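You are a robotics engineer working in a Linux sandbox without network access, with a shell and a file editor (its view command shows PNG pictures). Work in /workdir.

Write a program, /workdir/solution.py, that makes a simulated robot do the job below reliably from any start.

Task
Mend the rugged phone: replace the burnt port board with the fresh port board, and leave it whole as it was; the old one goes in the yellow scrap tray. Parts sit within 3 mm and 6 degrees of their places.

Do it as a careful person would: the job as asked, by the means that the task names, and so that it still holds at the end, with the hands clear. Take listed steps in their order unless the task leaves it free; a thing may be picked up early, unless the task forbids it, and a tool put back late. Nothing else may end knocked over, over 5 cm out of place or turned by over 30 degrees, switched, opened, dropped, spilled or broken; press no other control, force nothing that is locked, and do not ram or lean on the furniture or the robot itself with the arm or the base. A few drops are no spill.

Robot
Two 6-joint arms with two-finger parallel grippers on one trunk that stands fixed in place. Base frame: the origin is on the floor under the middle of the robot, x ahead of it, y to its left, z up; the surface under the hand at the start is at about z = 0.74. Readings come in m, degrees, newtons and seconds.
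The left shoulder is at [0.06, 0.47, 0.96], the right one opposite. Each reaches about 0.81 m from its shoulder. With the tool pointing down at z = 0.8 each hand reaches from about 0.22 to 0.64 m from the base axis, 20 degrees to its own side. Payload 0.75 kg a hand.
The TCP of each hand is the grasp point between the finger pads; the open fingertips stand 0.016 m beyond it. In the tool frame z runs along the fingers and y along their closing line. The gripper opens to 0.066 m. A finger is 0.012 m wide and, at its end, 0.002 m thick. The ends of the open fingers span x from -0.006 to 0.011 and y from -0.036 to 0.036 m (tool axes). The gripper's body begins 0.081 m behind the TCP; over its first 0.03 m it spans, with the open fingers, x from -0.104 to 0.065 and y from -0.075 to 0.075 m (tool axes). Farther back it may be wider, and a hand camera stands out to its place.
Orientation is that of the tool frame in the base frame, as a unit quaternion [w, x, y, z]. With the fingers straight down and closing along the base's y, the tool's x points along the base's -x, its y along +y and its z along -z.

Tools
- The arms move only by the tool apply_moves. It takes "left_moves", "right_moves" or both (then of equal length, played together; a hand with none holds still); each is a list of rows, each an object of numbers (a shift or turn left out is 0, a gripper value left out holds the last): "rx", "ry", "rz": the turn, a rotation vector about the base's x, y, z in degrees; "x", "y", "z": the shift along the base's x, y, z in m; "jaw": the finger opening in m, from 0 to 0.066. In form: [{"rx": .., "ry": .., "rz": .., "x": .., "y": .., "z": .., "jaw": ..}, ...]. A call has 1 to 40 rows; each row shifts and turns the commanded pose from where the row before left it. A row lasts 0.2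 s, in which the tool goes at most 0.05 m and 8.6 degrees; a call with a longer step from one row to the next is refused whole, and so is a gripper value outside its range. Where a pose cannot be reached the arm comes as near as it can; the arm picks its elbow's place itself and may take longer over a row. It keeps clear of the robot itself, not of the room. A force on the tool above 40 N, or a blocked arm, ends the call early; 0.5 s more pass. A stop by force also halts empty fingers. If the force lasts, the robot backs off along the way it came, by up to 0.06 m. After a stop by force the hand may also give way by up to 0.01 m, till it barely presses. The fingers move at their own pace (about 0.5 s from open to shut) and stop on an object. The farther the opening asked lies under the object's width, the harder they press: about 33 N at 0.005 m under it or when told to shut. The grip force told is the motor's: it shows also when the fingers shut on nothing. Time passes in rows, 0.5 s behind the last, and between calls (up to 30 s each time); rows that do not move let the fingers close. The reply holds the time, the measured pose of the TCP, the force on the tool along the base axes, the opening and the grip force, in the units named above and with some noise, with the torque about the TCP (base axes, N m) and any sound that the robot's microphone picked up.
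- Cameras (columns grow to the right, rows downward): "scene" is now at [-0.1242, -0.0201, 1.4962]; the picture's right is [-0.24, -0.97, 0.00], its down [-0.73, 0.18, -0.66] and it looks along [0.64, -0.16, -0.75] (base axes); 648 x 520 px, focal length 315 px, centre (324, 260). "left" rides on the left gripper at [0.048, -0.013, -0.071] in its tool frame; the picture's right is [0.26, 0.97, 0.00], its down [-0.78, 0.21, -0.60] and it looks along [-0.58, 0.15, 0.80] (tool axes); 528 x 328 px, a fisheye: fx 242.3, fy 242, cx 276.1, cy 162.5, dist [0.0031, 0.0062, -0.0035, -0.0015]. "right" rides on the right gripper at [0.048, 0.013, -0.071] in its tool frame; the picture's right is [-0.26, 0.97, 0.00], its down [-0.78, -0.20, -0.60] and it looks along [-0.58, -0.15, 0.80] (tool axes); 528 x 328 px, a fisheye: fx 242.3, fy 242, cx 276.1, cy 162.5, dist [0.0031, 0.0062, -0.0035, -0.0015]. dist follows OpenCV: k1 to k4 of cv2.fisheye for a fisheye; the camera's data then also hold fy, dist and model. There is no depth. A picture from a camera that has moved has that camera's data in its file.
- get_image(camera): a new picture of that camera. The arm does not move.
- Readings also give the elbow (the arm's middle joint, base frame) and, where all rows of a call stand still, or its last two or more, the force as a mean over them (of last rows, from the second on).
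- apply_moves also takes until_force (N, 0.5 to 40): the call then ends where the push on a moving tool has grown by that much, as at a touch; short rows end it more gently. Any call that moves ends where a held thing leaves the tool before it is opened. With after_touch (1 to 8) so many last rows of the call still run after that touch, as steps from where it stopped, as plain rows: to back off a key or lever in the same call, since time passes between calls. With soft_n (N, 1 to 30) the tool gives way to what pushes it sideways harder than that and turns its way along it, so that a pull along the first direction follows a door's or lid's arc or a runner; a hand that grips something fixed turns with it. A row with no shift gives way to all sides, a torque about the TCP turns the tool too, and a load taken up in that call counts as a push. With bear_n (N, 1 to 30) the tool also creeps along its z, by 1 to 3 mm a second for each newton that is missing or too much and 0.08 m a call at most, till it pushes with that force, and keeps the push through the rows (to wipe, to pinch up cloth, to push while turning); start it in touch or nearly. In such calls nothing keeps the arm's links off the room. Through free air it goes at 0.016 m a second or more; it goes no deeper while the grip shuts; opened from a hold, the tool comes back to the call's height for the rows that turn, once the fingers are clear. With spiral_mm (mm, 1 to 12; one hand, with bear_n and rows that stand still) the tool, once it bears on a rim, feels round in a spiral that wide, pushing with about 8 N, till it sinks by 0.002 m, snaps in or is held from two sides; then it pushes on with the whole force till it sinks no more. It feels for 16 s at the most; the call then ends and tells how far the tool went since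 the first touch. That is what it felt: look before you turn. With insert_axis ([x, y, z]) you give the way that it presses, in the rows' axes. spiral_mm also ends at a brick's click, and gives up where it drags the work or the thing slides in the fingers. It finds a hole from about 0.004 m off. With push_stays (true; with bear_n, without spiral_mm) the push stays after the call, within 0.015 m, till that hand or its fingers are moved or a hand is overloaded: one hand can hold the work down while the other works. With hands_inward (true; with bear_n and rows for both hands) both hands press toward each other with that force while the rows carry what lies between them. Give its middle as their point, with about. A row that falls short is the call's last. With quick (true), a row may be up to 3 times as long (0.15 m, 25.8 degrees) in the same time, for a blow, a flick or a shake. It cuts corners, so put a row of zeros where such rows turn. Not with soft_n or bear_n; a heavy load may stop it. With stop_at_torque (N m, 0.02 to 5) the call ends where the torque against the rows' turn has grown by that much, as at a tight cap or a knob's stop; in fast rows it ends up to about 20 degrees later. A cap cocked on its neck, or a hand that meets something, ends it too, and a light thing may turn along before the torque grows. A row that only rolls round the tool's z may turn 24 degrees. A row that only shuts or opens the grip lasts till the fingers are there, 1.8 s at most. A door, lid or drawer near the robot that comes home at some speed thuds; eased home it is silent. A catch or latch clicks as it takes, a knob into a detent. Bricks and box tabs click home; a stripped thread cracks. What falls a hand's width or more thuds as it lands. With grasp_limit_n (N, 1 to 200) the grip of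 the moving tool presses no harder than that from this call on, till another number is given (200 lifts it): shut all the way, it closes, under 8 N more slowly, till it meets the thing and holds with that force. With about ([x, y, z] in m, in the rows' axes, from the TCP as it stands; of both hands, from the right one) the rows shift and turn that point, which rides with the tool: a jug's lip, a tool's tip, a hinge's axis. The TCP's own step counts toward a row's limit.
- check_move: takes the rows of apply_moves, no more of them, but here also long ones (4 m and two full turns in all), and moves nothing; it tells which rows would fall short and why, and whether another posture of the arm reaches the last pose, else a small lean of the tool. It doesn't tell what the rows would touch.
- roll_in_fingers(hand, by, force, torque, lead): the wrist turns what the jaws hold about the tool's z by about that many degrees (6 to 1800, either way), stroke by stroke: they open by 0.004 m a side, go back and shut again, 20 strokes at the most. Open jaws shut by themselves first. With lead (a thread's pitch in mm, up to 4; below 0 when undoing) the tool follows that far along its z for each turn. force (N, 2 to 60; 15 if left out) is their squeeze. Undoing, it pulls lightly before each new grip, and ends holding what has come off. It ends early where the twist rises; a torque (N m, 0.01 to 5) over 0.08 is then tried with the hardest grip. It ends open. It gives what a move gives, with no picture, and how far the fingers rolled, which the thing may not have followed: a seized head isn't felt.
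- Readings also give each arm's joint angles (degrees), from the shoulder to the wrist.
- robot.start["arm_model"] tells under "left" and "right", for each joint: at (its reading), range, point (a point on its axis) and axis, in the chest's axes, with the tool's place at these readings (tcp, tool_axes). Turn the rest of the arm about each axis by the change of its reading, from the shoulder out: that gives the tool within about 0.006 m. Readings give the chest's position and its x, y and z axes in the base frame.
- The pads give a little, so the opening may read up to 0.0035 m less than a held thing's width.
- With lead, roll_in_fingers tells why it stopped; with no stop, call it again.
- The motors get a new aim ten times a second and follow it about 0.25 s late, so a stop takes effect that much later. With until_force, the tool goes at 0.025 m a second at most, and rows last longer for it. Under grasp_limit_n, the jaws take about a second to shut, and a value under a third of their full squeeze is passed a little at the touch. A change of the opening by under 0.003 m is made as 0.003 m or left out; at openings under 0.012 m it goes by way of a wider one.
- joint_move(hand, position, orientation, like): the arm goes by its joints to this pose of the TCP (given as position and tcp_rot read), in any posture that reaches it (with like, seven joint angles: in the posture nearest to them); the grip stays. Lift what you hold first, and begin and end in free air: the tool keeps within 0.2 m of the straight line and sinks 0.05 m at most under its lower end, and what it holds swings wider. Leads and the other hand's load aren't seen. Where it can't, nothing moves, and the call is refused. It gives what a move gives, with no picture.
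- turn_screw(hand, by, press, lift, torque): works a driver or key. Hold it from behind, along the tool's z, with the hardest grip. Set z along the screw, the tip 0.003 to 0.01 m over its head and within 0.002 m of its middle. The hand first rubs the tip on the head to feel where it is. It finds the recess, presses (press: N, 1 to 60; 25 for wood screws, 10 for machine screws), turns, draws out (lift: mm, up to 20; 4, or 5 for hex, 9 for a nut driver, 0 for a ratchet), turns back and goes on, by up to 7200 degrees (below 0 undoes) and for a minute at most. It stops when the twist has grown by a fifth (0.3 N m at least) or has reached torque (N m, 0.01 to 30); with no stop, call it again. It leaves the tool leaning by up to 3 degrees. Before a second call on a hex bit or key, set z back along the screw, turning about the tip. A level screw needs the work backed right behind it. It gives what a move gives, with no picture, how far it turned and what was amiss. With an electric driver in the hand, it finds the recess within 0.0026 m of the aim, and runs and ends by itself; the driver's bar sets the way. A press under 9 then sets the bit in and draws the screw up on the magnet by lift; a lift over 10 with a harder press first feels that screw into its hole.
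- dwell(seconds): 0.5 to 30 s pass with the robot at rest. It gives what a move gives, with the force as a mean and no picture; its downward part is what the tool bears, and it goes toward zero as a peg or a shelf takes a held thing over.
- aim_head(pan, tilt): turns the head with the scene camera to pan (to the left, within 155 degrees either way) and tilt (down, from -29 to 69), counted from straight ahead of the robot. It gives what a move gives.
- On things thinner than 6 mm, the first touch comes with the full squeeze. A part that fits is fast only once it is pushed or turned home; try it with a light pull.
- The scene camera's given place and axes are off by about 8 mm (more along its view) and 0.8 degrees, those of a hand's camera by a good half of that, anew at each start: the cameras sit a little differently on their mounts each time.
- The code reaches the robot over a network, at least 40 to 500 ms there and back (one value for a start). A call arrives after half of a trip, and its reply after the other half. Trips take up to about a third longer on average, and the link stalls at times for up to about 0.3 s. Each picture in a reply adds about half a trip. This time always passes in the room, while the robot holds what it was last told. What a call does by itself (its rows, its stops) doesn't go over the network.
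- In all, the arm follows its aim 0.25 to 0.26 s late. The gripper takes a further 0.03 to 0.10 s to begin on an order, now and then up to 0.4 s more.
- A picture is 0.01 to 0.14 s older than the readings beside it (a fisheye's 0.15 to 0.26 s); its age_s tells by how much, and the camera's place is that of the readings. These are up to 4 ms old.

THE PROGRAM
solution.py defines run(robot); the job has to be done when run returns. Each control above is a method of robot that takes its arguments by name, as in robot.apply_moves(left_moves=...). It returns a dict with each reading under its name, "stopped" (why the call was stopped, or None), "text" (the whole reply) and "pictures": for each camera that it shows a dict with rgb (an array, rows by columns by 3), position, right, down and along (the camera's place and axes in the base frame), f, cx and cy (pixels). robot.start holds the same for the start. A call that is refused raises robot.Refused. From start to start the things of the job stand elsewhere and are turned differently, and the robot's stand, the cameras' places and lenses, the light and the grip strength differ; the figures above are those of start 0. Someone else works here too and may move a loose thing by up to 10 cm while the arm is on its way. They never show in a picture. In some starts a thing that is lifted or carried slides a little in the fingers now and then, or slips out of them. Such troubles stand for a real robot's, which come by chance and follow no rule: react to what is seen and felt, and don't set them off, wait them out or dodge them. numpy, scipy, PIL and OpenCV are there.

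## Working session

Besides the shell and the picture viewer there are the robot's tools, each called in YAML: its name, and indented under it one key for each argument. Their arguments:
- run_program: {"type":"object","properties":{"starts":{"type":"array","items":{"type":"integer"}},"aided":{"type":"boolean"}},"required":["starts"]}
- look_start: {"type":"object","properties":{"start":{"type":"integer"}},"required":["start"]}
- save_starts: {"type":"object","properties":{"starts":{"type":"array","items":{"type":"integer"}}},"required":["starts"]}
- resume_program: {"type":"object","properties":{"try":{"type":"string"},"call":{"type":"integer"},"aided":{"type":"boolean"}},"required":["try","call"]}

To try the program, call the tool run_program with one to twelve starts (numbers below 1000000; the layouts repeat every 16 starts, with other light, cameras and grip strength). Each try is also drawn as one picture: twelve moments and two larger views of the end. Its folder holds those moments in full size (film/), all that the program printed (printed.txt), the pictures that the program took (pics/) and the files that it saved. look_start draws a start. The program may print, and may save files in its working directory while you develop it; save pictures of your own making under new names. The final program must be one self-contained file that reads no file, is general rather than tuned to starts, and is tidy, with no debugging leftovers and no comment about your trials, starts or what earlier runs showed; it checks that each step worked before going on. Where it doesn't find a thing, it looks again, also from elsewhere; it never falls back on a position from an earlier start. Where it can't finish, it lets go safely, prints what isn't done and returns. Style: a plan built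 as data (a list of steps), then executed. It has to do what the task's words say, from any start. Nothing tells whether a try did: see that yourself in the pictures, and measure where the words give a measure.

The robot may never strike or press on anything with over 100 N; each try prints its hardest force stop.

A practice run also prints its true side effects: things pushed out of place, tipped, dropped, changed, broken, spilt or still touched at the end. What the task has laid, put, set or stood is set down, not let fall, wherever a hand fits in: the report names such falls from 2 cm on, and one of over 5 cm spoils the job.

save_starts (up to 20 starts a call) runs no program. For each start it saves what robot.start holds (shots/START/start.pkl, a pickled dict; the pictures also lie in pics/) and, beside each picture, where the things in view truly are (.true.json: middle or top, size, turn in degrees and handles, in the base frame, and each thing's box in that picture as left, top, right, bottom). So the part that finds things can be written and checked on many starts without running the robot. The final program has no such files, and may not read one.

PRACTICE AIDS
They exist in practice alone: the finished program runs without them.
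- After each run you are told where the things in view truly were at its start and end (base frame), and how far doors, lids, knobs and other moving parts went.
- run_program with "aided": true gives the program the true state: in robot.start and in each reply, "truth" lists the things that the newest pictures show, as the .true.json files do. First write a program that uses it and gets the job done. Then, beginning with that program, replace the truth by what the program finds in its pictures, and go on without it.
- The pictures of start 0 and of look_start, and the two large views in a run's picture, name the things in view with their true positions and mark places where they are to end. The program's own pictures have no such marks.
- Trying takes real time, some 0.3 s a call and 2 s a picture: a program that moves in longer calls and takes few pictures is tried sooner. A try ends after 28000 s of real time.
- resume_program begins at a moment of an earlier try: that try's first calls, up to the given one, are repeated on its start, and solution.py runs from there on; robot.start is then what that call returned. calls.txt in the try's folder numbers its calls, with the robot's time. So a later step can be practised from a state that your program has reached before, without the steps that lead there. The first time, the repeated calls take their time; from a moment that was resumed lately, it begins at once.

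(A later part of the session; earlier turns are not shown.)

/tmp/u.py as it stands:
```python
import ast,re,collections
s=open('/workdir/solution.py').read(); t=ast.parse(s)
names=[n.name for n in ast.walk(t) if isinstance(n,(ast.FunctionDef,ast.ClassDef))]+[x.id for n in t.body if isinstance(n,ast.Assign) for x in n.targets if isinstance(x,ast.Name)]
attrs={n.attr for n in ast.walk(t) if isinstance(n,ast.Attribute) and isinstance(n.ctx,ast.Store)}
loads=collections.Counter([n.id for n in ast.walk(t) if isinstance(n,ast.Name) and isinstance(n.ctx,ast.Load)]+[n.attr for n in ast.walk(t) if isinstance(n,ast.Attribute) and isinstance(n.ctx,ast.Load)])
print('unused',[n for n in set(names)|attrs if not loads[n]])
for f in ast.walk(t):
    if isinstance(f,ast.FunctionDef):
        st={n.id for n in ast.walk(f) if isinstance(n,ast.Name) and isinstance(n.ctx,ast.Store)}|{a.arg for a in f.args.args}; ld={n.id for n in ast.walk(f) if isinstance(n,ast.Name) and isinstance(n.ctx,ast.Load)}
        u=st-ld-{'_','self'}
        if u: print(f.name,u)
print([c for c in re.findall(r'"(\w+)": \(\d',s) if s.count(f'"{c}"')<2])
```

```bash
cd /workdir && ls && wc -l src/*.py && cat dev/build.sh && tail -60 runs/064_start2/log.txt | cut -c1-220
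```

```text
__pycache__
dev
old
pics
runs
shots
solution.py
src
start0
  106 src/a_geom.py
  116 src/b_model.py
  392 src/c_vision.py
  204 src/d_arm.py
  220 src/e_bench.py
  192 src/f_hand.py
  399 src/g_job.py
 1629 total
#!/bin/bash
# build.sh [extra files...]
cd /workdir; cat src/[a-g]_*.py "$@" > solution.py; python3 -m py_compile solution.py && wc -l solution.py
         refit speaker 0.55/84 [-75.9  43.5 -10.    0.    0.    0.2] 
         refit speaker 0.40/80 [-35.1  53.7   8.2   0.    0.   -2.6] 
         refit speaker 0.48/84 [-31.4  55.6  10.4  15.1 -21.2   3.1] 
         refit speaker 0.30/81 [-132.5   91.5    9.8    0.     0.    27.9] 
         refit speaker 0.31/93 [-55.3  85.7   0.    0.    0.  -21.5] 
         refit speaker 0.33/84 [-32.4  42.3   7.    0.    0.   11.7] 
         refit speaker 0.49/81 [-31.1  53.6   9.4  -0.9 -19.2   7. ] 
         refit speaker 0.91/53 [-76.5  43.6 -10.    0.    0.    2.2] 
         refit speaker 0.75/51 [  1.9  61.5  13.4  -2.7 -22.8  12.2] 
         refit speaker 0.71/38 [-23.8  65.6   8.2   0.    0.   -9.5] 
         refit speaker 0.60/53 [-18.   65.1   9.   -0.    4.4  -3.3] 
         refit speaker 0.76/50 [-28.   65.9   8.2   0.    0.   -3.6] 
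         refit speaker 0.79/53 [-31.2  65.2  11.7   0.    0.   -3.4] 
         refit speaker 0.57/44 [  3.7  63.6  14.8   0.    0.  -35.6] 
         refit speaker 0.40/52 [-39.8 -60.   16.8  -3.4 -42.5  13.7] 
         refit speaker 0.48/56 [-54.5  79.8   7.3   3.8 -63.3  -5.8] 
         refit speaker 0.57/21 [-30.4  60.9   7.1   0.    0.   -2.6] 
         refit speaker 0.64/28 [-82.8  43.3 -10.    0.    0.   -0.6] 
         refit speaker 0.70/30 [-27.7 -34.    7.    0.   -0.   93.3] 
         refit speaker 0.40/48 [-32.7 -32.2  13.5 -33.8 -40.   85.7] 
         refit speaker 0.44/32 [-78.2  36.6 -10.    0.   -0.   73.5] 
         refit speaker 0.59/22 [-17.2  73.6   8.2   0.   -0.   63.4] 
         refit speaker 0.64/22 [-15.   73.7   7.6  -2.9   5.4  55.3] 
         refit speaker 0.67/24 [-18.6  73.1   7.3  -5.8  13.2  47.2] 
      locate upturned speaker [432.5 -89.2 740.   -0.    0.    2.3]
  416 #277 L84 examine tips [-77.1  41.7  41.7] dc [-0.6  1.2  0.9 -1.   0.3  0. ] hold:0.99/340 phon:0.84/687 cove:1.00/207 batt:0.92/166 burn:0.83/99 tray:0.61/83 boar:1.00/27
  420 #280 L85 examine tips [-113.8   25.    46.2] dc [-0.1 -0.1  0.  -0.  -0.2  0.1] hold:1.00/219 phon:0.89/941 cove:1.00/93 batt:0.97/206 burn:0.82/102 tray:0.85/113 boar:1.00/72 fres:0.88/65
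      FORM upturned speaker 2 [([0.424, -0.092, 0.744], 180.0, 180)]
         refit speaker 0.81/97 [-75.9  44.1 -10.    0.    0.    0.9] 
         refit_askew speaker 0.81/0 [-75.9  44.1 -10.    0.    0.    0.9] [([0.424, -0.092, 0.744], 180.0, 180)]
  428 #283 L86 pick_up tips [-80.8  41.5  41.5] dc [-5.   1.3 -2.8  1.  -1.7 -0.3] hold:0.82/282 phon:0.85/462 burn:0.90/103 tray:0.86/77 boar:1.00/146 fres:0.85/126 spea:1.00/42
  431 #285 L87 pick_up tips [-78.9  40.    2.2] dc [-0.5  0.   0.2  0.2  0.2 -0.1] hold:0.65/116 phon:0.83/415 burn:0.87/99 tray:0.00/36 boar:1.00/128 fres:0.84/115 spea:0.90/42
         settle H2.8,2.0,0.9,0.1 H2.3,1.4,1.2,-0.3 -> [ 0.1  0.4  0.3 -0.  -0.   0.4] wind 1.1
  434 #288 L88 pick_up tips [-76.3  41.3   2.5] dc [-0.1 -0.2 -0.2 -0.2 -0.1  0. ] hold:0.60/131 phon:0.83/431 burn:0.89/103 tray:0.00/35 boar:1.00/133 fres:0.82/115 spea:0.94/51
  437 #290 L89 pick_up tips [-76.2  42.6   0.8] dc [ 0.2  0.4  0.4  0.1 -0.1 -0.1] hold:0.65/127 phon:0.83/424 burn:0.85/104 tray:0.00/35 boar:1.00/133 fres:0.83/115 spea:0.98/51
take the speaker out: something holds the hand back
  451 #301 L90 pick_up tips [-75.5  42.1  45.1] dc [ 0.8 -0.1 -0.4 -0.1  0.1  0.1] hold:0.98/310 phon:0.81/454 burn:0.83/102 tray:0.87/69 boar:1.00/146 fres:0.89/126 spea:1.00/51
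  454 #303 L91 pick_up tips [-76.8  42.    0.6] dc [-1.1  0.3  0.5  0.1  0.   0. ] hold:0.59/126 phon:0.82/418 burn:0.87/104 tray:0.00/35 boar:1.00/131 fres:0.79/115 spea:1.00/50
         settle H1.0,-0.1,2.5,0.1 H-1.3,-1.4,-2.8,-0.2 -> [-0.4 -0.7 -0.9 -0.2  0.2  0.1] wind 1.9
  457 #306 L92 pick_up tips [-75.2  42.7   3.9] dc [ 0.2  0.  -0.1 -0.1 -0.  -0.1] hold:0.61/150 phon:0.83/436 burn:0.87/103 tray:0.00/35 boar:1.00/136 fres:0.84/115 spea:0.96/51
  460 #308 L93 pick_up tips [-74.9  42.3   3.8] dc [-0.2 -0.1  0.1  0.   0.   0. ] hold:0.73/147 phon:0.83/438 burn:0.85/103 tray:0.00/35 boar:1.00/136 fres:0.85/115 spea:0.96/51
take the speaker out: something holds the hand back
  471 #317 L94 pick_up tips [-77.   41.5  42. ] dc [ 0.8 -0.2 -0.5 -0.1  0.   0. ] hold:0.97/296 phon:0.85/460 burn:0.88/102 tray:0.86/70 boar:1.00/146 fres:0.83/126 spea:1.00/42
  474 #319 L95 pick_up tips [-78.9  40.7   2.5] dc [-0.8  0.2  0.4  0.1  0.  -0.1] hold:0.68/113 phon:0.83/411 burn:0.88/104 tray:0.00/37 boar:1.00/129 fres:0.82/115 spea:0.89/37
         settle H3.3,1.4,0.6,0.0 H2.1,0.7,2.4,-0.1 -> [-0.1  0.4  0.2  0.1  0.2 -0.1] wind 1.0
  477 #322 L96 pick_up tips [-75.5  41.7   2.9] dc [ 0.   0.   0.1 -0.1  0.  -0. ] hold:0.65/138 phon:0.84/435 burn:0.87/103 tray:0.00/35 boar:1.00/133 fres:0.83/115 spea:0.96/51
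  479 #324 L97 pick_up tips [-75.2  41.6   1.5] dc [-0.3 -0.   0.2  0.  -0.   0.1] hold:0.65/130 phon:0.83/430 burn:0.86/103 tray:0.00/35 boar:1.00/133 fres:0.82/115 spea:1.00/51
       STOP stopped in row 4 (right hand): the force on the tool passed its limit at 43 N (the readings are from after the stop); the commanded pose is now the measured one
take the speaker out: the arm was stopped in row 4 (right hand): the force on the tool passed its limit at 43 N (the readings are from after the stop); the commanded pose is now the measured one
  494 #335 L98 pick_up tips [-73.8  42.   44.4] dc [ 1.3 -0.2 -0.7 -0.1 -0.   0. ] hold:0.98/328 phon:0.83/453 burn:0.86/102 tray:0.90/68 boar:1.00/146 fres:0.86/126 spea:0.98/51
  496 #337 L99 pick_up tips [-75.1  42.    3.9] dc [-0.9  0.2  0.6  0.1  0.   0. ] hold:0.71/142 phon:0.84/444 burn:0.87/103 tray:0.00/35 boar:1.00/136 fres:0.82/115 spea:1.00/51
  496 #338 L100 pick_up tips [-75.   42.4   4.1] dc [ 0.   0.2  0.2  0.1 -0.  -0. ] hold:0.71/144 phon:0.83/438 burn:0.83/103 tray:0.00/35 boar:1.00/136 fres:0.85/115 spea:1.00/51
  499 #340 L101 pick_up tips [-74.1  42.5   3.8] dc [-0.1 -0.2 -0.2 -0.1 -0.  -0. ] hold:0.90/153 phon:0.84/438 burn:0.83/103 tray:0.00/35 boar:1.00/136 fres:0.83/115 spea:1.00/51
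take the speaker out: something holds the hand back
  513 #350 L102 pick_up tips [-74.3  42.5  45.3] dc [ 0.8 -0.1 -0.7 -0.1  0.1 -0. ] hold:0.98/323 phon:0.81/451 burn:0.84/102 tray:0.94/69 boar:1.00/146 fres:0.88/126 spea:0.96/51
  516 #352 L103 pick_up tips [-76.6  40.6   0.6] dc [-0.8  0.2  0.4  0.1  0.   0. ] hold:0.62/126 phon:0.84/419 burn:0.87/104 tray:0.00/35 boar:1.00/130 fres:0.82/115 spea:0.93/43
         settle H1.3,1.6,2.5,0.4 H1.7,0.7,1.0,-0.1 H1.8,2.0,2.2,0.2 H1.8,1.8,1.7,-0.2 -> [ 0.5  0.7 -0.1  0.2 -0.2 -0.2] wind 3.1
  522 #357 L104 pick_up tips [-75.7  41.3   3.4] dc [ 0.1 -0.1  0.3  0.  -0.   0. ] hold:0.60/138 phon:0.84/434 burn:0.85/103 tray:0.00/35 boar:1.00/133 fres:0.81/115 spea:1.00/51
  524 #359 L105 pick_up tips [-75.3  42.2   1.7] dc [-0.2 -0.1 -0.2 -0.1  0.  -0. ] hold:0.74/134 phon:0.84/430 burn:0.90/103 tray:0.00/35 boar:1.00/133 fres:0.86/115 spea:0.96/51
take the speaker out: something holds the hand back
```

```bash
cd /workdir && cat src/g_job.py
```

```text
# ---------------------------------------------------------------- the job

ATTEMPTS = 8
MOST_TURNS = 5
SWUNG = 47
HOVER = 1.3 * MM
JAMS = [((0, 0, 0), 0.85), ((0, 14, -2), 0.4), ((0, -10, -3), 0.6)]
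PRESS_FORCES = (22, 29)
OVERVIEWS = [(-0.17, 0.02, 0.21), (-0.12, -0.03, 0.19), (-0.2, 0, 0.15)]
STANDS = [(0, 0), (0.04, -0.02), (-0.03, -0.02), (0.04, 0.02)]
ROUND_PHONE = [(-0.13, 0.08), (0, 0.12), (0, 0), (-0.13, -0.08), (0, -0.12), (0.12, -0.05), (0.12, 0.08), (-0.2, 0)]


class Job:
    """The steps of the plan. Each checks its own result, raises Trouble if that is wrong, and can be tried again."""

    def __init__(self, robot):
        self.robot, self.bench = robot, Bench()
        self.hand = Hand(robot, self.bench)
        self.arm = self.hand.arm

    # ---- finding things

    def make_ready(self):
        """Move the left hand out of the way, and learn how the right one's camera sits."""
        aside = max(0.27 - self.robot.start["left_position"][1], 0)
        self.robot.apply_moves(left_moves=[{"y": aside / 8}] * 8)
        self.arm.anchor()
        self.arm.jaws(WIDE_OPEN)

    def calibrate(self):
        for back in (0, 0.04, 0.04):
            self.hand.glide(shifted(self.hand.pose, np.array([-back, back, 0])))
            if self.hand.calibrate(self.robot.get_image(camera="right")["pictures"]["right"]):
                return
        raise Trouble("the fingers don't show in the hand's camera")

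    def find_phone(self):
        """Find the phone with the head's camera, and then fix the hand against it with its own."""
        for aim in (None, (-15, 55), (-40, 50), (15, 50)):
            if aim:
                self.robot.aim_head(pan=aim[0], tilt=aim[1])
            self.scene = View(self.robot.get_image(camera="scene")["pictures"]["scene"])
            at = self.bench.match_phone(self.scene)
            if at is not None:
                break
        else:
            raise Trouble("the phone can't be found")
        group = self.bench.put_phone(flat_pose(*at[:2, 3], BENCH_Z, yaw_of(at)))
        for offset in OVERVIEWS:
            self.hand.travel(hand_pose(np.r_[self.bench.middle, BENCH_Z] + offset))
            if self.hand.orient(group):
                return
        raise Trouble("the phone doesn't show in the hand's camera")

    def survey(self):
        """Find the things round the phone, and the bare places between them."""
        bench, view = self.bench, self.hand.look()
        bench.locate(view, "tray", flat_pose(*bench.middle, BENCH_Z))
        if bench.locate(view, "board rest", bench.last_pose("board rest")):
            bench.last_seen["fresh board"] = bench.things["board rest"].pose
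        self.find("tray")
        self.find("fresh board")
        bodies, view = bench.bodies(), self.scene
        fit([view], bodies, {view: spread(15, 1.5), **dict.fromkeys(bodies, FIXED)}, (4, 3, 2))
        bench.map_clutter(view)

    def lookouts(self, name):
        """Places to seek a thing at, with the hand's pose for each: where it was last seen, then the whole bench.

        The camera looks aslant, since from straight above the lamp's sheen hides a glossy thing.
        """
        middle, last = self.bench.middle, self.bench.last_pose(name)
        places = [(last[:2, 3], yaw) for yaw in (0, 60, -50)] + [(middle + offset, 0) for offset in ROUND_PHONE]
        away = (-0.06, 0, 0.07) if self.hand.held else (-0.09, 0, 0.12)
        lookouts = [(xy, flat_pose(*xy, BENCH_Z, yaw) @ hand_pose(away)) for xy, yaw in places]
        return [(flat_pose(*xy, BENCH_Z, yaw_of(last)), at) for xy, at in lookouts if self.hand.reaches(at)]

    def find(self, name):
        """The body of a thing; if its place isn't known, it is sought from one lookout after another."""
        bench, hand = self.bench, self.hand
        for place, lookout in [] if name in bench.things else self.lookouts(name):
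            if not hand.held:
                self.arm.jaws(WIDE_OPEN)
            hand.travel(lookout)
            view = hand.look()
            rest = bench.things.get("board rest")
            if name == "fresh board" and not (rest and agrees(hand.matches[rest])):
                bench.things.pop("board rest", None)
                bench.locate(view, "board rest", place)
            if bench.locate(view, name, place) and (name not in PARTS or self.examine(bench.things[name], True)):
                break
            bench.things.pop(name, None)
        if name not in bench.things:
            raise Trouble(f"the {name} can't be found")
        return bench.things[name]

    def sight(self, body):
        """Look, and make sure that a thing still lies where it did."""
        view = self.hand.look()
        if not agrees(self.hand.matches[body], 0.6) and not agrees(self.bench.refit([view], body)):
            self.bench.lose(body.name)
            raise Trouble(f"the {body.name} isn't where it was")

    def examine(self, body, tumbled=False):
        """Fit a part, which may be askew or tumbled, to close pictures from two sides. Returns whether it shows."""
        hand, views = self.hand, []
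        level = Body(self.bench.shapes[body.name], self.bench.levelled(body))
        on_part = hand.grasp_on(level)
        if on_part is None:
            return False
        over = hand.aloft(level.pose @ on_part)
        stands = [shifted(over, over[:3, :2] @ offset * (1, 1, 0)) for offset in STANDS]
        hand.rise()
        self.arm.jaws(WIDE_OPEN)
        for stand in [stand for stand in stands if hand.reaches(stand)][:2]:
            hand.travel(stand)
            views.append(hand.look(unsure=body))
        if len(views) < 2:
            return False
        self.bench.align(views, body)
        if tumbled and body.name in FORMS:
            self.bench.tell_form(views, body)
        return self.bench.refit_askew(views, body) > (0.5 if body.upright else 0.77)

    # ---- taking and setting down

    def clipped(self):
        """Whether the cover is fast on the phone, going by the last sound of its clips."""
        return (["snap"] + [sound for sound in self.arm.heard if sound in ("pop", "snap")])[-1] == "snap"

    def take(self, name):
        """Have a part in the fingers, right side up."""
        for _ in range(MOST_TURNS + 1):
            if not self.hand.held:
                self.pick_up(self.find(name))
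            if self.hand.held.upright:
                return
            self.turn_over()
        raise Trouble(f"the {name} won't lie right side up")

    def pick_up(self, body):
        """Grip a part and lift it to the carrying height."""
        hand, name, spec = self.hand, body.name, body.shape.grasp
        on_part = hand.grasp_on(body)
        if on_part is None:
            raise Trouble(f"the {name} lies out of reach")
        clear = body.shape.size[2] - on_part[2, 3]
        over = lambda height: body.pose @ raised(on_part, height)
        hand.travel(over(clear + 25 * MM))
        self.arm.jaws(spec.opening)
        self.sight(body)
        hand.glide(over(clear + 6 * MM), stride=0.02)
        self.sight(body)
        hand.settle(over(clear + 5 * MM), spread((1.2, 1.2, 2), 1.5), 12)
        self.sight(body)
        target = over(0)
        hand.glide(raised(target, 2.5 * MM))
        hand.look()
        hand.settle(raised(target, 2 * MM), spread((1.2, 1.2, 1), 1.5), 6)
        self.arm.jaws(spec.width + 3.7 * MM)
        hand.settle(target, spread((1.5, 1.5, 0.7), 1.5), 3)
        self.arm.grip()
        if abs(self.arm.width - spec.width) > 2 * MM:
            raise Trouble(f"the fingers missed the {name}")
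        hand.hold(body)
        gripped = hand.pose
        if name == "cover" and self.clipped():
            self.unclip()
        hand.glide(raised(gripped, 14 * MM), stride=0.005, free=False)
        hand.look()
        hand.rise()

    def unclip(self):
        """Pull the cover off its clips. The phone lies loose, so it is jammed in its holder, in one way or another."""
        for lean, twist in JAMS:
            if self.clipped():
                self.pull(np.array(lean) * MM, twist)
        if self.clipped():
            self.hand.let_go(self.bench.seat("cover"))
            raise Trouble("the cover didn't come off")

    def pull(self, lean, twist):
        """Lean and twist, and pull bit by bit till the cover pops. If the phone rises with it, put that back."""
        arm, gripped = self.arm, self.arm.read
        arm.push(lean, rows=3)
        start, rise, twisted, pulled = arm.read[2, 3], 0, 0, 0
        while self.clipped() and rise < 1.2 * MM and pulled < 30 * MM:
            more = np.clip((twist + arm.twist) / 0.17, 0, min(1.5, 8 - twisted))
            pull = 0 if more > 1 else 2.5 * MM if rise < 0.4 * MM else 1.5 * MM
            arm.push(np.array([0, 0, pull, 0, 0, more * DEG]), rows=2)
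            rise, twisted, pulled = arm.read[2, 3] - start, twisted + more, pulled + pull
        arm.anchor()
        if self.clipped():
            arm.glide(raised(gripped, rise), raised(gripped, -5 * MM), stride=0.002, free=False)
            for _ in range(3):
                if arm.read[2, 3] > gripped[2, 3] + 0.4 * MM:
                    arm.push(np.array([0, 0, -5 * MM]), rows=2)
            arm.anchor()

    def lower(self, at):
        """Lower the held part to a pose."""
        hand = self.hand
        hand.glide(hand.holding(raised(at, 7 * MM)), stride=0.015)
        hand.look()
        hand.glide(hand.holding(at), free=False)
        hand.look()

    def set_down(self, at):
        """Lower the held part to a level pose, let go and draw the hand up."""
        hand, body = self.hand, self.hand.held
        self.lower(at)
        hand.let_go(flat_pose(*body.pose[:2, 3], at[2, 3], yaw_of(body.pose)))
        hand.rise()
        self.sight(body)

    def spots(self, name):
        """The bare places for a part, best first, at which the hand can take it again."""
        spots = self.bench.free_spots(name, self.arm.chain.points[0])
        return (spot for spot in spots if self.hand.reaches(spot @ GRASPS[name].pose))

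    def turn_over(self):
        """Swing the hand so far that the held part, let down on a bare place, comes to rest on its next side."""
        hand, body, places = self.hand, self.hand.held, []
        for spot in islice(self.spots(body.name), 40):
            at = hand_pose(spot[:3, 3], yaw_of(spot), SWUNG) @ hand.grip
            at = raised(at, BENCH_Z - apply(at, np.vstack(body.shape.solids))[:, 2].min())
            places += [(at, spot)] if hand.reaches(hand.holding(at)) else []
        if not places:
            raise Trouble(f"there is no room to turn the {body.name} over")
        at, spot = min(places, key=lambda place: hand.awkwardness(hand.holding(place[0]), body))
        for pitch in np.linspace(SWUNG / 4, SWUNG, 3):
            hand.travel(hand_pose(hand.holding(at)[:3, 3], yaw_of(spot), pitch))
            hand.look()
        self.lower(at)
        hand.let_go(spot)
        hand.rise()
        self.bench.lose(body.name)

    def lay_aside(self, name):
        """Take a part and lay it on a bare place of the bench."""
        hand = self.hand
        self.take(name)
        spot = next((spot for spot in self.spots(name) if hand.reaches(hand.holding(spot))), None)
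        if spot is None:
            raise Trouble(f"there is no room for the {name}")
        hand.travel(hand.holding(spot))
        hand.look()
        self.set_down(spot)

    def scrap(self, name):
        """Take a part and lay it in the middle of the tray."""
        hand = self.hand
        if self.in_tray(name):
            return
        self.take(name)
        tray = self.find("tray")
        middle = lambda: flat_pose(*tray.pose[:2, 3], BENCH_Z + 4 * MM, (yaw_of(tray.pose) + 70) % 180 - 70)
        hand.travel(hand.holding(middle()))
        self.sight(tray)
        self.set_down(middle())
        self.sight(tray)
        if not self.in_tray(name):
            raise Trouble(f"the {name} isn't in the tray")

    def in_tray(self, name):
        place = self.find(name).pose[:3, 3]
        return not self.hand.held and (abs(apply(inverse(self.find("tray").pose), place)) < (0.045, 0.036, 0.01)).all()

    def put_in(self, name):
        """Take a part, bring it just over the ribs of its seat in the phone and let it sink in."""
        hand, spec = self.hand, PARTS[name]
        askew = tilt_of(self.find(name).pose) > 3
        self.take(name)
        if askew or tilt_of(GRASPS[name].pose @ hand.grip) > 6:
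            self.lay_aside(name)
            self.take(name)
        body = hand.held
        over = lambda height: raised(self.bench.seat(name), spec.ribs + height)
        corner = np.linalg.norm(body.shape.size[:2])
        within = np.r_[np.minimum(spec.leeway[:2] / 3, 0.7 * MM), 1.1 * MM, 1.3 * DEG, 1.3 * DEG, 0.4 * MM / corner]
        hand.travel(hand.holding(over(0)))
        hand.look()
        hand.glide(hand.holding(over(HOVER + 1.5 * MM) @ pose((0, 1.5 * MM * (name == "cover"), 0))), stride=0.01)
        for slack in np.linspace(1.25, 1.7, 4):
            hand.look()
            if (abs(gap(over(HOVER), body.pose)) < within * slack).all():
                break
            hand.settle(hand.holding(over(HOVER)), within * slack / 1.25, 14, hand.grip)
        else:
            raise Trouble(f"the {name} doesn't come to rest over its seat")
        hand.let_go(self.bench.seat(name))
        hand.rise()
        self.check_seated(name)

    def check_seated(self, name):
        body = self.find(name)
        if not self.examine(body):
            self.bench.lose(name)
            raise Trouble(f"the {name} doesn't show in its seat")
        if (abs(as_step(inverse(self.bench.seat(name)) @ body.pose)) > PARTS[name].leeway).any():
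            raise Trouble(f"the {name} isn't in its seat")

    def close_up(self):
        """Lay the cover on, and press it by its handle till it snaps home."""
        hand = self.hand
        self.put_in("cover")
        for force in PRESS_FORCES:
            if self.clipped():
                break
            self.arm.jaws(0)
            cover = self.bench.things["cover"]
            for height in (12 * MM, 4 * MM):
                hand.glide(cover.pose @ hand_pose((0, 0, cover.shape.size[2] + height)), stride=0.015)
                hand.look()
            self.arm.press(force)
        if not self.clipped():
            raise Trouble("the cover didn't snap home")

    def withdraw(self):
        self.hand.rise()
        self.arm.jaws(WIDE_OPEN)
        if self.bench.middle is not None:
            self.hand.travel(hand_pose(np.r_[self.bench.middle, BENCH_Z] + OVERVIEWS[0]))

    # ---- when something goes wrong

    def recover(self):
        """Bring the hand up into free air, opened unless it holds its part."""
        self.arm.anchor()
        if not self.hand.held and self.arm.width < WIDE_OPEN - 8 * MM:
            self.arm.jaws(self.arm.width + 8 * MM)
        self.hand.rise()

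    def attempt(self, *actions):
        """Do some actions in turn. Returns what went wrong, or None."""
        try:
            for action in actions:
                action()
        except (Trouble, self.robot.Refused) as trouble:
            try:
                self.hand.feel()
            except Trouble as slip:
                return slip
            return trouble
        return None

    def do(self, step):
        """Carry out a step, trying again after a trouble, now and then with a new grip. Returns whether it is done."""
        for count in range(ATTEMPTS):
            trouble = self.attempt(lambda: step.action(self, *step.things))
            if not trouble:
                return True
            print(f"{step.words}: {trouble}")
            self.attempt(self.recover)
            if self.hand.held and count % 2:
                self.attempt(lambda: self.lay_aside(self.hand.held.name))
        return False

    def give_up(self):
        """Lay down what the hand holds, on a bare place or else where it is, and clear away."""
        if self.hand.held:
            self.attempt(lambda: self.lay_aside(self.hand.held.name))
        if self.hand.held:
            self.attempt(self.recover, lambda: self.set_down(self.bench.levelled(self.hand.held)))
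        self.attempt(self.recover, self.withdraw)


# ---------------------------------------------------------------- the plan

Step = namedtuple("Step", "words action things", defaults=[()])

PLAN = [
    Step("make the arms ready", Job.make_ready),
    Step("calibrate the hand's camera", Job.calibrate),
    Step("find the phone", Job.find_phone),
    Step("find the tray and the fresh board", Job.survey),
    Step("take the cover off", Job.lay_aside, ["cover"]),
    Step("take the battery out", Job.lay_aside, ["battery"]),
    Step("take the speaker out", Job.lay_aside, ["speaker"]),
    Step("put the burnt board in the tray", Job.scrap, ["burnt board"]),
    Step("put the fresh board in", Job.put_in, ["fresh board"]),
    Step("put the speaker back", Job.put_in, ["speaker"]),
    Step("put the battery back", Job.put_in, ["battery"]),
    Step("press the cover home", Job.close_up),
    Step("draw the hand away", Job.withdraw),
]


def run(robot):
    job = Job(robot)
    for index, step in enumerate(PLAN):
        if not job.do(step):
            job.give_up()
            print("Not done: " + "; ".join(left.words for left in PLAN[index:]) + ".")
            return
    print("The phone is mended, and the burnt board lies in the tray.")
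```

```bash
cd /workdir && cat src/f_hand.py
```

```text
# ---------------------------------------------------------------- the hand and its camera

CARRY_Z = BENCH_Z + 45 * MM
WIDE_OPEN = 0.066
WRIST_BEND = 22 * DEG
BELOW_TIPS = np.array([(0, -35, 12), (0, 35, 12)]) * MM
HOUSING = (grid(96, 96, 16).reshape(-1, 3) + (-24, 0, -88)) * MM
IN_FINGERS = spread((1, 0.4, 4), (0.6, 2, 0.6))
SLIDES = [lattice(x=(2, 1), z=(8, 1)), lattice(x=(8, 1), z=(8, 1), ry=(12, 3))]
GRIP_SHIFTS = [lattice(x=(8, 1), y=(8, 1), rz=(8, 2)), lattice((5, 1), (5, 1), (4, 1))]
JOINT_ERROR = 1.5 * DEG
FRAME_ERROR = spread(8, 1)
FIX_SCATTER = spread(1.5, 0.6)

Fix = namedtuple("Fix", "read causes correction")


class Hand:
    """The right hand in the work frame: the arm's readings, with the correction that the last picture gave."""

    def __init__(self, robot, bench):
        self.robot, self.bench, self.arm = robot, bench, Arm(robot)
        self.mount, self.correction, self.fixes = MOUNT, np.zeros(6), []
        self.held, self.grip, self.matches = None, None, {}

    @property
    def pose(self):
        return shifted(self.arm.read @ TIPS, self.correction)

    def reading(self, target):
        return shifted(target, -self.correction) @ inverse(TIPS)

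    def reaches(self, target):
        return self.arm.chain.allows(self.arm.chain.posture(self.reading(target)), 1.5 * DEG)

    def awkwardness(self, at, body):
        """How badly a pose by a body suits the hand: for what it would touch, and for a wrist too straight to steer."""
        points = apply(at, np.vstack(Fingers(body.shape.grasp.opening).solids + [HOUSING]))
        things = heights(self.bench.bodies(body), points) - points[:, 2] - 1.5 * MM
        clutter = (BENCH_Z + 50 * MM - points[:, 2]) * (self.bench.room(self.bench.clearance, points) == 0)
        straight = WRIST_BEND - self.arm.chain.posture(self.reading(at))[4]
        return np.maximum([10 * things.max() / MM, clutter.max() / MM, 3 * straight / DEG], 0).sum()

    def grasp_on(self, body):
        """The hand's pose on a part: the usual one, pitched if that is out of reach or awkward; or None."""
        quarters, grasps = QUARTER_TURNS if body.shape.name == "upturned speaker" else QUARTER_TURNS[:1], []
        for pitch in (0, 10, -10, 20, -20, 30, -30):
            pitched = raised(body.shape.grasp.pose @ pose(rotation=turn("y", pitch)), abs(pitch) * DEG * 4 * MM)
            for at in (quarter @ pitched for quarter in quarters):
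                if all(self.reaches(body.pose @ raised(at, z)) for z in (0, 45 * MM)):
                    useless = body.upright and not self.reaches(self.aloft(self.bench.seat(body.name) @ at))
                    grasps.append((self.awkwardness(body.pose @ at, body) + abs(pitch) + 100 * useless, at))
        return min(grasps, key=lambda entry: entry[0])[1] if grasps else None

    def holding(self, at):
        """The hand's pose that puts the held part at some pose."""
        return at @ inverse(self.grip)

    def glide(self, target, **options):
        self.arm.glide(self.reading(target), **options)

    def settle(self, target, within, tries, frame=np.eye(4)):
        self.arm.settle(self.reading(target), TIPS @ frame, within, tries)

    def aloft(self, target):
        """A pose raised, if need be, till the fingers and what they hold pass over everything on the bench."""
        points = apply(self.grip, np.vstack(self.held.shape.solids)) if self.held else BELOW_TIPS
        tops = [corners[:, 2].max() + 6 * MM for body in self.bench.bodies(self.held) for corners in body.solids()]
        return raised(target, max(max(tops + [CARRY_Z]) - apply(target, points)[:, 2].min(), 0))

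    def rise(self):
        if self.aloft(self.pose)[2, 3] > self.pose[2, 3] + 3 * MM:
            self.glide(self.aloft(self.pose), stride=0.015)

    def travel(self, target):
        """Go up, and across to a pose or to the carrying height over it. The wrist turns the way its stops allow."""
        self.rise()
        chain, end = self.arm.chain, self.reading(self.aloft(target))
        joints = chain.posture(end)
        if not chain.allows(joints):
            raise Trouble("a pose is out of reach")
        halfway = pose((self.arm.read + end)[:3, 3] / 2, chain.forward((self.arm.joints + joints) / 2)[0][:3, :3])
        self.arm.glide(halfway, end, stride=0.025 if self.held else 0.04)

    def picture(self):
        view = View(self.robot.get_image(camera="right")["pictures"]["right"])
        view.pose = self.pose @ self.mount
        view.hide(Body(Fingers(self.arm.width), self.pose).solids())
        return view

    def calibrate(self, picture):
        """Find how the camera sits on the hand from a picture of the open fingers. Returns whether they showed."""
        view, fingers = View(picture), Body(Fingers(self.arm.width), inverse(MOUNT))
        view.pose = np.eye(4)
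        scan([view], [], fingers, lattice((12, 1), (8, 1), (12, 1.5)))
        view.pose, fingers.pose = inverse(fingers.pose), np.eye(4)
        match = fit([view], [], {view: spread(3, 0.5), fingers: FIXED}, (5, 3, 2))[fingers]
        self.mount = view.pose
        return agrees(match, 0.6)

    def orient(self, group):
        """Fix the hand against some bodies while it may still be far off. Returns whether they showed."""
        view = self.picture()
        snap(view, group, group, lattice(rx=(12, 0.7), ry=(12, 0.7), rz=(9, 3)))
        matches = fit([view], group, {view: spread(15, 4), **dict.fromkeys(group, FIXED)}, (8, 6, 4, 3, 2))
        return all(agrees(match, 0.6) for match in matches.values()) and self.fix(view, 1.5)

    def causes(self):
        """How likely errors of the joints, and of the work frame, would show in the correction at this posture."""
        return np.c_[self.arm.jacobian * JOINT_ERROR, np.diag(FRAME_ERROR)]

    def note_fix(self):
        self.fixes.append(Fix(self.arm.read, self.causes(), self.correction))

    def foresee(self):
        """Take up the correction that the fixes so far lead one to expect. Returns how far off the last was made."""
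        causes = np.vstack([fix.causes / FIX_SCATTER[:, None] for fix in self.fixes])
        found = np.concatenate([fix.correction / FIX_SCATTER for fix in self.fixes])
        errors, last = np.linalg.solve(causes.T @ causes + np.eye(12), causes.T @ found), self.fixes[-1]
        way = np.linalg.norm(gap(self.arm.read, last.read) / spread(150, 90))
        self.correction = self.causes() @ errors + max(1 - way ** 2, 0) * (last.correction - last.causes @ errors)
        return min(way, 1.5)

    def look(self, unsure=None):
        """Take a picture, and from it correct the poses of the hand, of what it holds and of the things in sight."""
        self.feel()
        unrest = self.foresee()
        view = self.picture()
        clear, self.matches = view.clear, {}
        if self.held:
            self.held.pose = self.pose @ self.grip
            self.matches[self.held] = self.follow(view)
            view.hide(self.held.solids())
        self.fix(view, unrest, unsure)
        if self.held:
            self.held.pose = self.pose @ self.grip
        view.clear = clear
        return view

    def fix(self, view, unrest, unsure=None):
        """Fit the camera to those things, but for an unsure one, that lie where they did. Returns whether any do.

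        The unrest tells how far the hand is from its last fix. The doubt is kept small, so that a few edges at the
        picture's rim, which a shadow may displace, can't drag the fit far.
        """
        bodies = self.bench.bodies(self.held)
        before = {thing: thing.pose for thing in [view] + bodies}
        doubt, reach = spread(0.3 + 0.7 * unrest, 0.15 + 0.25 * unrest), (0.5 + 2.5 * unrest, 0.5)
        marks = [body for body in bodies if body is not unsure]
        while marks:
            snap(view, bodies, marks, lattice(rx=reach, ry=reach))
            self.matches.update(fit([view], bodies, {view: doubt, **looseness(marks)}, priors=before))
            stray = [body for body in marks if self.matches[body].count >= 12 and not agrees(self.matches[body], 0.4)]
            if not stray and any(agrees(self.matches[body]) for body in marks):
                self.correction = gap(view.pose @ inverse(self.mount), self.arm.read @ TIPS)
                self.note_fix()
                return True
            for thing, at in before.items():
                thing.pose = at
            marks = [body for body in marks if stray and body not in stray]
        return False

    def follow(self, view):
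        """Note where the held part has slid to, if the picture shows that it has. Returns its match."""
        axes = self.grip[:3, :3]
        slides = [(steps.reshape(-1, 3) @ axes).reshape(-1, 6) for steps in SLIDES]
        match = track(view, self.bench.bodies(), self.held, slides, (IN_FINGERS.reshape(2, 3) @ abs(axes)).ravel())
        self.grip = inverse(self.pose) @ self.held.pose
        return match

    def hold(self, body):
        """Note how a part sits in the fingers, which may have shifted or raised it as they shut."""
        view = self.look()
        if not agrees(self.matches[body], 0.6):
            track(view, self.bench.bodies(), body, GRIP_SHIFTS, spread(3, (0.7, 0.7, 3)))
        self.held, self.grip = body, inverse(self.pose) @ body.pose
        body.marks = face_marks(view, body) if body.upright and body.name != "cover" else None

    def feel(self):
        """Check that the fingers still hold their part."""
        if self.held and self.arm.width < self.held.shape.grasp.width - 4 * MM:
            name, self.held.pose, self.held = self.held.name, self.pose @ self.grip, None
            self.bench.lose(name)
            raise Trouble(f"the {name} slipped out of the fingers")

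    def let_go(self, at):
        """Open the fingers, and take the part to come to rest at some pose."""
        body, self.held = self.held, None
        body.pose, body.marks = at, None
        self.arm.jaws(body.shape.grasp.opening)
```

```bash
cd /workdir && dev/build.sh && awk 'length>120' solution.py | wc -l && python3 /tmp/u.py 2>&1 | head; grep -n "print\|open(\|truth\|pickle\|import " solution.py; cp solution.py old/solution_065.py; rm -rf old/src10; cp -r src old/src10; cat src/a_geom.py src/b_model.py
```

```text
1629 solution.py
0
unused ['__init__']
[]
6:from collections import namedtuple
7:from itertools import islice
9:import cv2
10:import numpy as np
11:from scipy.optimize import linprog
12:from scipy.spatial.transform import Rotation
1028:        footprint = np.vstack([grid(1, 1, 1 / 6).reshape(-1, 3) * half, apply(on_part, np.vstack([fingers, sight]))])
1032:            room = self.room(nearest, places + footprint @ rotation).min(1)
1586:            print(f"{step.words}: {trouble}")
1627:            print("Not done: " + "; ".join(left.words for left in PLAN[index:]) + ".")
1629:    print("The phone is mended, and the burnt board lies in the tray.")
"""Replace the burnt port board of the rugged phone with the fresh one.

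The right hand does the work. Its camera fits simple models of the things to each picture; the screwed-down
holder fixes the work frame, and so tells where the fingertips truly are. The plan is at the end of this file.
"""
from collections import namedtuple
from itertools import islice

import cv2
import numpy as np
from scipy.optimize import linprog
from scipy.spatial.transform import Rotation

MM = 0.001
DEG = np.pi / 180


class Trouble(Exception):
    """Something that keeps a step from being done."""


# ---------------------------------------------------------------- poses

def pose(position=(0, 0, 0), rotation=None):
    """A rigid pose as a 4 x 4 matrix."""
    out = np.eye(4)
    out[:3, 3] = position
    if rotation is not None:
        out[:3, :3] = rotation
    return out


def turn(axis, degrees):
    return Rotation.from_euler(axis, degrees, degrees=True).as_matrix()


def flat_pose(x, y, z, yaw=0.0):
    return pose((x, y, z), turn("z", yaw))


def hand_pose(position, yaw=0.0, pitch=0.0):
    """The hand pointing down, with its camera facing along the yaw and its tips leaning ahead by the pitch."""
    return pose(position, turn("z", yaw) @ turn("y", -pitch) @ np.diag([-1.0, 1.0, -1.0]))


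def inverse(t):
    return pose(-t[:3, :3].T @ t[:3, 3], t[:3, :3].T)


def apply(t, points):
    return np.asarray(points) @ t[:3, :3].T + t[:3, 3]


def nudge(step):
    """The pose of a shift and a rotation vector, six numbers in all."""
    return pose(step[:3], Rotation.from_rotvec(step[3:]).as_matrix())


def as_step(t):
    return np.r_[t[:3, 3], Rotation.from_matrix(t[:3, :3]).as_rotvec()]


def gap(target, actual):
    """Shift and rotation vector, along the outer axes, from one pose to another."""
    rotation = Rotation.from_matrix(target[:3, :3] @ actual[:3, :3].T)
    return np.r_[target[:3, 3] - actual[:3, 3], rotation.as_rotvec()]


def shifted(t, step):
    """A pose shifted along the outer axes and, with six numbers, turned about them."""
    rotation = t[:3, :3] if len(step) == 3 else nudge(step)[:3, :3] @ t[:3, :3]
    return pose(t[:3, 3] + step[:3], rotation)


def raised(t, height):
    return shifted(t, np.array([0, 0, height]))


def yaw_of(t):
    return np.degrees(np.arctan2(t[1, 0], t[0, 0]))


def tilt_of(t):
    return np.degrees(np.arccos(min(t[2, 2], 1)))


def wrap(degrees):
    return (degrees + 180) % 360 - 180


def spread(shift_mm, turn_deg):
    """Six sizes for a pose's shift and turn; each argument is one number or three."""
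    return np.r_[np.broadcast_to(shift_mm, 3) * MM, np.broadcast_to(turn_deg, 3) * DEG]


def lattice(x=None, y=None, z=None, rx=None, ry=None, rz=None):
    """All steps with some shifts (mm) and turns (degrees), each given as its reach and stride."""
    values = [np.arange(-int(axis[0] / axis[1]), int(axis[0] / axis[1]) + 1) * axis[1] if axis else [0]
              for axis in (x, y, z, rx, ry, rz)]
    return np.stack(np.meshgrid(*values), -1).reshape(-1, 6) * spread(1, 1)


def grid(half_x, half_y, cell):
    """Places on a level grid about the origin, by rows of y and columns of x."""
    return np.stack(np.meshgrid(*[np.arange(-int(half / cell), int(half / cell) + 1) * cell
                                  for half in (half_x, half_y)], [0.0]), -1)[:, :, 0]


# ---------------------------------------------------------------- what the things look like
# A shape is a list of upright blocks: x, y, width, length, corner radius, bottom, top (mm) and colour. A block's top
# shows as an edge; with "foot" its bottom does too, with "plain" neither does, and a "hollow" block is edges alone.
# A "soft" block marks a shape that is rounded off, so that only its outline shows, and less sharply.

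BENCH_Z = 0.74
COLOURS = {"bench": (120, 150, 130), "blue": (60, 80, 130), "black": (45, 47, 48), "orange": (200, 105, 45),
           "steel": (175, 180, 180), "green": (90, 160, 115), "gold": (225, 205, 120), "rest": (165, 165, 160),
           "yellow": (170, 145, 20), "floor": (125, 130, 135), "label": (175, 180, 170), "band": (45, 135, 80),
           "flex": (200, 125, 50), "brown": (45, 36, 25), "foil": (100, 103, 98), "rib": (62, 64, 66),
           "tin": (220, 222, 222), "brass": (125, 95, 30), "sheen": (80, 80, 82)}


def disc(x, y, size, bottom, top, colour):
    return (x, y, size, size, size / 2, bottom, top, colour)


def capped(x, y, width, length, radius, bottom, top, side, colour):
    return [(x, y, width, length, radius, bottom, top - 0.05, side, "plain"),
            (x, y, width, length, radius, top - 0.05, top, colour)]


def rib(x, y, width, length, height):
    return (x, y, width, length, 0, 7, 7 + height, "rib", "foot")


def brackets(y, width, length, across, along, height):
    """Four corner brackets, 1.4 mm thick, round a pocket."""
    w, l = width / 2 + 1.4, length / 2 + 1.4
    return [block for i in (-1, 1) for j in (-1, 1) for block in (
        rib(i * (w - across / 2), y + j * (l - 0.7), across, 1.4, height),
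        rib(i * (w - 0.7), y + j * (l - along / 2), 1.4, along, height))]


def walls(width, length, thickness, bottom, top):
    across, along, rest = width - thickness, length - thickness, (thickness / 2, bottom, top, "yellow", "plain")
    return [block for side in (-0.5, 0.5) for block in (
        (0, side * along, across, thickness, *rest), (side * across, 0, thickness, along, *rest))]


def board(base, metal, pads):
    return ([(0, 0, 56.3, 20.2, 1, 0, 1.15, base)] + capped(14.7, -1.8, 18.7, 11.6, 0.3, 1.15, 7.75, base, metal)
            + capped(0.15, 6.4, 7.6, 7, 0.5, 1.15, 4.1, base, metal)
            + [(x, -4.5, 4.2, 5.3, 0.2, 1.15, 1.65, pads) for x in (-22.05, -14.05)])


SHAPES = {
    "holder": [(0, 0, 116, 200, 6, 0, 10, "blue", "foot")]
    + [disc(x, y, 6.2, 10, 10.5, "steel") for x in (-51.1, 51.1) for y in (-93.6, 93.6)],
    "phone": [(0, 0, 75.8, 159.8, 7, 0, 7, "black", "foot"), (0, 19, 70.3, 114.4, 1, 7, 7.05, "floor"),
              (0, -61.15, 75.5, 37.6, 7, 7, 18.5, "black"), (6, -61.2, 46.25, 22.15, 5.5, 18.5, 19.6, "orange")]
    + [disc(x, -61.2, 11.75, 19.6, 20.4, "steel") for x in (4, 19.05)]
    + [disc(x, -61.2, 7.65, 20.4, 20.45, "black") for x in (4, 19.05)]
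    + [disc(x, y, 3.55, 18.5, 18.8, "steel") for x in (-31.1, 31.1) for y in (-48.3, -73.4)]
    + brackets(62.05, 57.2, 21.2, 10.4, 8.9, 2.85) + brackets(5.95, 49.05, 77.05, 15.5, 13.85, 2.6)
    + [rib(-12.1, y, 13.5, 1.75, 4.3) for y in (50.55, 73.55)]
    + [rib(x, y, 2.4, 12.4, 4.7) for x in (-33.25, 33.25) for y in (-31.6, 70.1)],
    "cover": [(0, 0, 76.2, 121.8, 5.5, 0, 12.9, "orange", "foot"),
              (0, -7.8, 23.6, 51.6, 3.3, 12.9, 21.6, "black", "foot")],
    "battery": capped(0, -11.9, 48.15, 76.3, 2.1, 0, 9.6, "foil", "label")
    + [(0, 22.15, 48.15, 8.2, 0.2, 9.6, 9.65, "band"), (-16, 37.2, 12.35, 26.6, 0.3, 9.85, 10.45, "flex")],
    "speaker": [(0, 0, 21.85, 19.85, 2.4, 0, 7.8, "black", "foot"), (0, 0, 16.25, 14.15, 3.4, 7.8, 8.1, "steel")],
    "upturned speaker": [(0, 0, 21.85, 19.85, 2.4, 0, 8.1, "sheen", "foot", "soft")],
    "speaker on edge": [(0, 0, 7.8, 20.85, 0, 0, 20.85, "black", "foot", "soft"),
                        (4, 0, 0.4, 15.2, 0, 2.8, 18, "steel", "foot")],
    "burnt board": board("brown", "brown", "brass"),
    "fresh board": board("green", "tin", "gold"),
    "board rest": [(0, 0, 90, 60, 5.2, 0, 3.85, "rest"), (0, 0, 44, 10, 0.5, 3.85, 12, "rest", "plain")],
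    "tray": [(0, 0, 108, 88, 8, 0, 25, "yellow", "hollow", "soft"), (0, 0, 106, 85, 8, 0, 4, "yellow", "foot")]
    + walls(106, 85, 4, 0, 23) + walls(108, 88, 5, 23, 25),
}

# The speaker is so small that it may tumble if it falls; these are the forms in which it is then found.
FORMS = {"speaker": ["speaker", "upturned speaker", "speaker on edge"]}

Part = namedtuple("Part", "seat ribs leeway")
Grasp = namedtuple("Grasp", "pose width opening")


def part(seat, ribs, leeway):
    """A part's seat in the phone, the height of the ribs round it and how far off it may lie there (mm, degrees)."""
    return Part(pose(np.array(seat) * MM), ribs * MM, spread(leeway[:3], (4, 4, leeway[3])))


def grasp(tips, yaw, pitch, width, opening):
    """The hand's pose on a shape, its width between the fingers and their opening before and after (mm, degrees)."""
    return Grasp(hand_pose(np.array(tips) * MM, yaw, pitch), width * MM, opening * MM)


PARTS = {
    "cover": part((0, 19, 7), 4.7, (1.6, 1.6, 3.2, 1.5)),
    "battery": part((0, 17.9, 7), 2.6, (1.1, 1.1, 1.5, 1.5)),
    "speaker": part((-16.7, 62, 8.3), 3.0, (1.8, 1.2, 1.5, 4.5)),
    "burnt board": part((0, 62, 7), 2.85, (1.1, 1.1, 1.5, 2.0)),
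    "fresh board": part((0, 62, 7), 2.85, (1.1, 1.1, 1.5, 2.0)),
}

GRASPS = {
    "cover": grasp((0, -7.8, 14.8), 0, 0, 50.8, 62),
    "battery": grasp((0, -12, 2.4), 90, 0, 47.1, 60),
    "speaker": grasp((0, 0, 4.4), 0, 12, 18.8, 28),
    "upturned speaker": grasp((2, 0, 4), 0, -31, 19.8, 30),
    "speaker on edge": grasp((0, 0, 12), 0, 0, 19.8, 30),
    "burnt board": grasp((13.4, -1.75, 3.6), 0, 16, 10.8, 19),
    "fresh board": grasp((13.4, -1.75, 3.6), 0, 16, 10.8, 19),
}

# The hand's frame lies between the fingertips. A finger is given by its edges and by cuts across it (mm).
TIPS = pose((4.3 * MM, 0, 15 * MM))
MOUNT = nudge(np.array([42.7, 11.0, -83.0, -25.68, -33.36, 100.83]) * spread(1, 1))
FINGER_EDGES = [((-5.8, 0.06, -2.16), (-29.55, 6.63, -66), 30), ((3.5, -0.05, 0), (-3.5, -0.13, -0.05), 8),
                ((11.71, 17.73, -36), (5.04, 2.23, -1.44), 24)]
FINGER_CUTS = [(0, -5, 5, 0, 1.6), (-55, -25.5, 15.4, 5.5, 26.3), (-62, -28, 23, 6.2, 26), (-66, -30, 24.7, 6.6, 26),
               (-71, -31.5, 24, 7, 26), (-76, -32, 20, 7.5, 26), (-92, -32, 20, 8, 26)]
```

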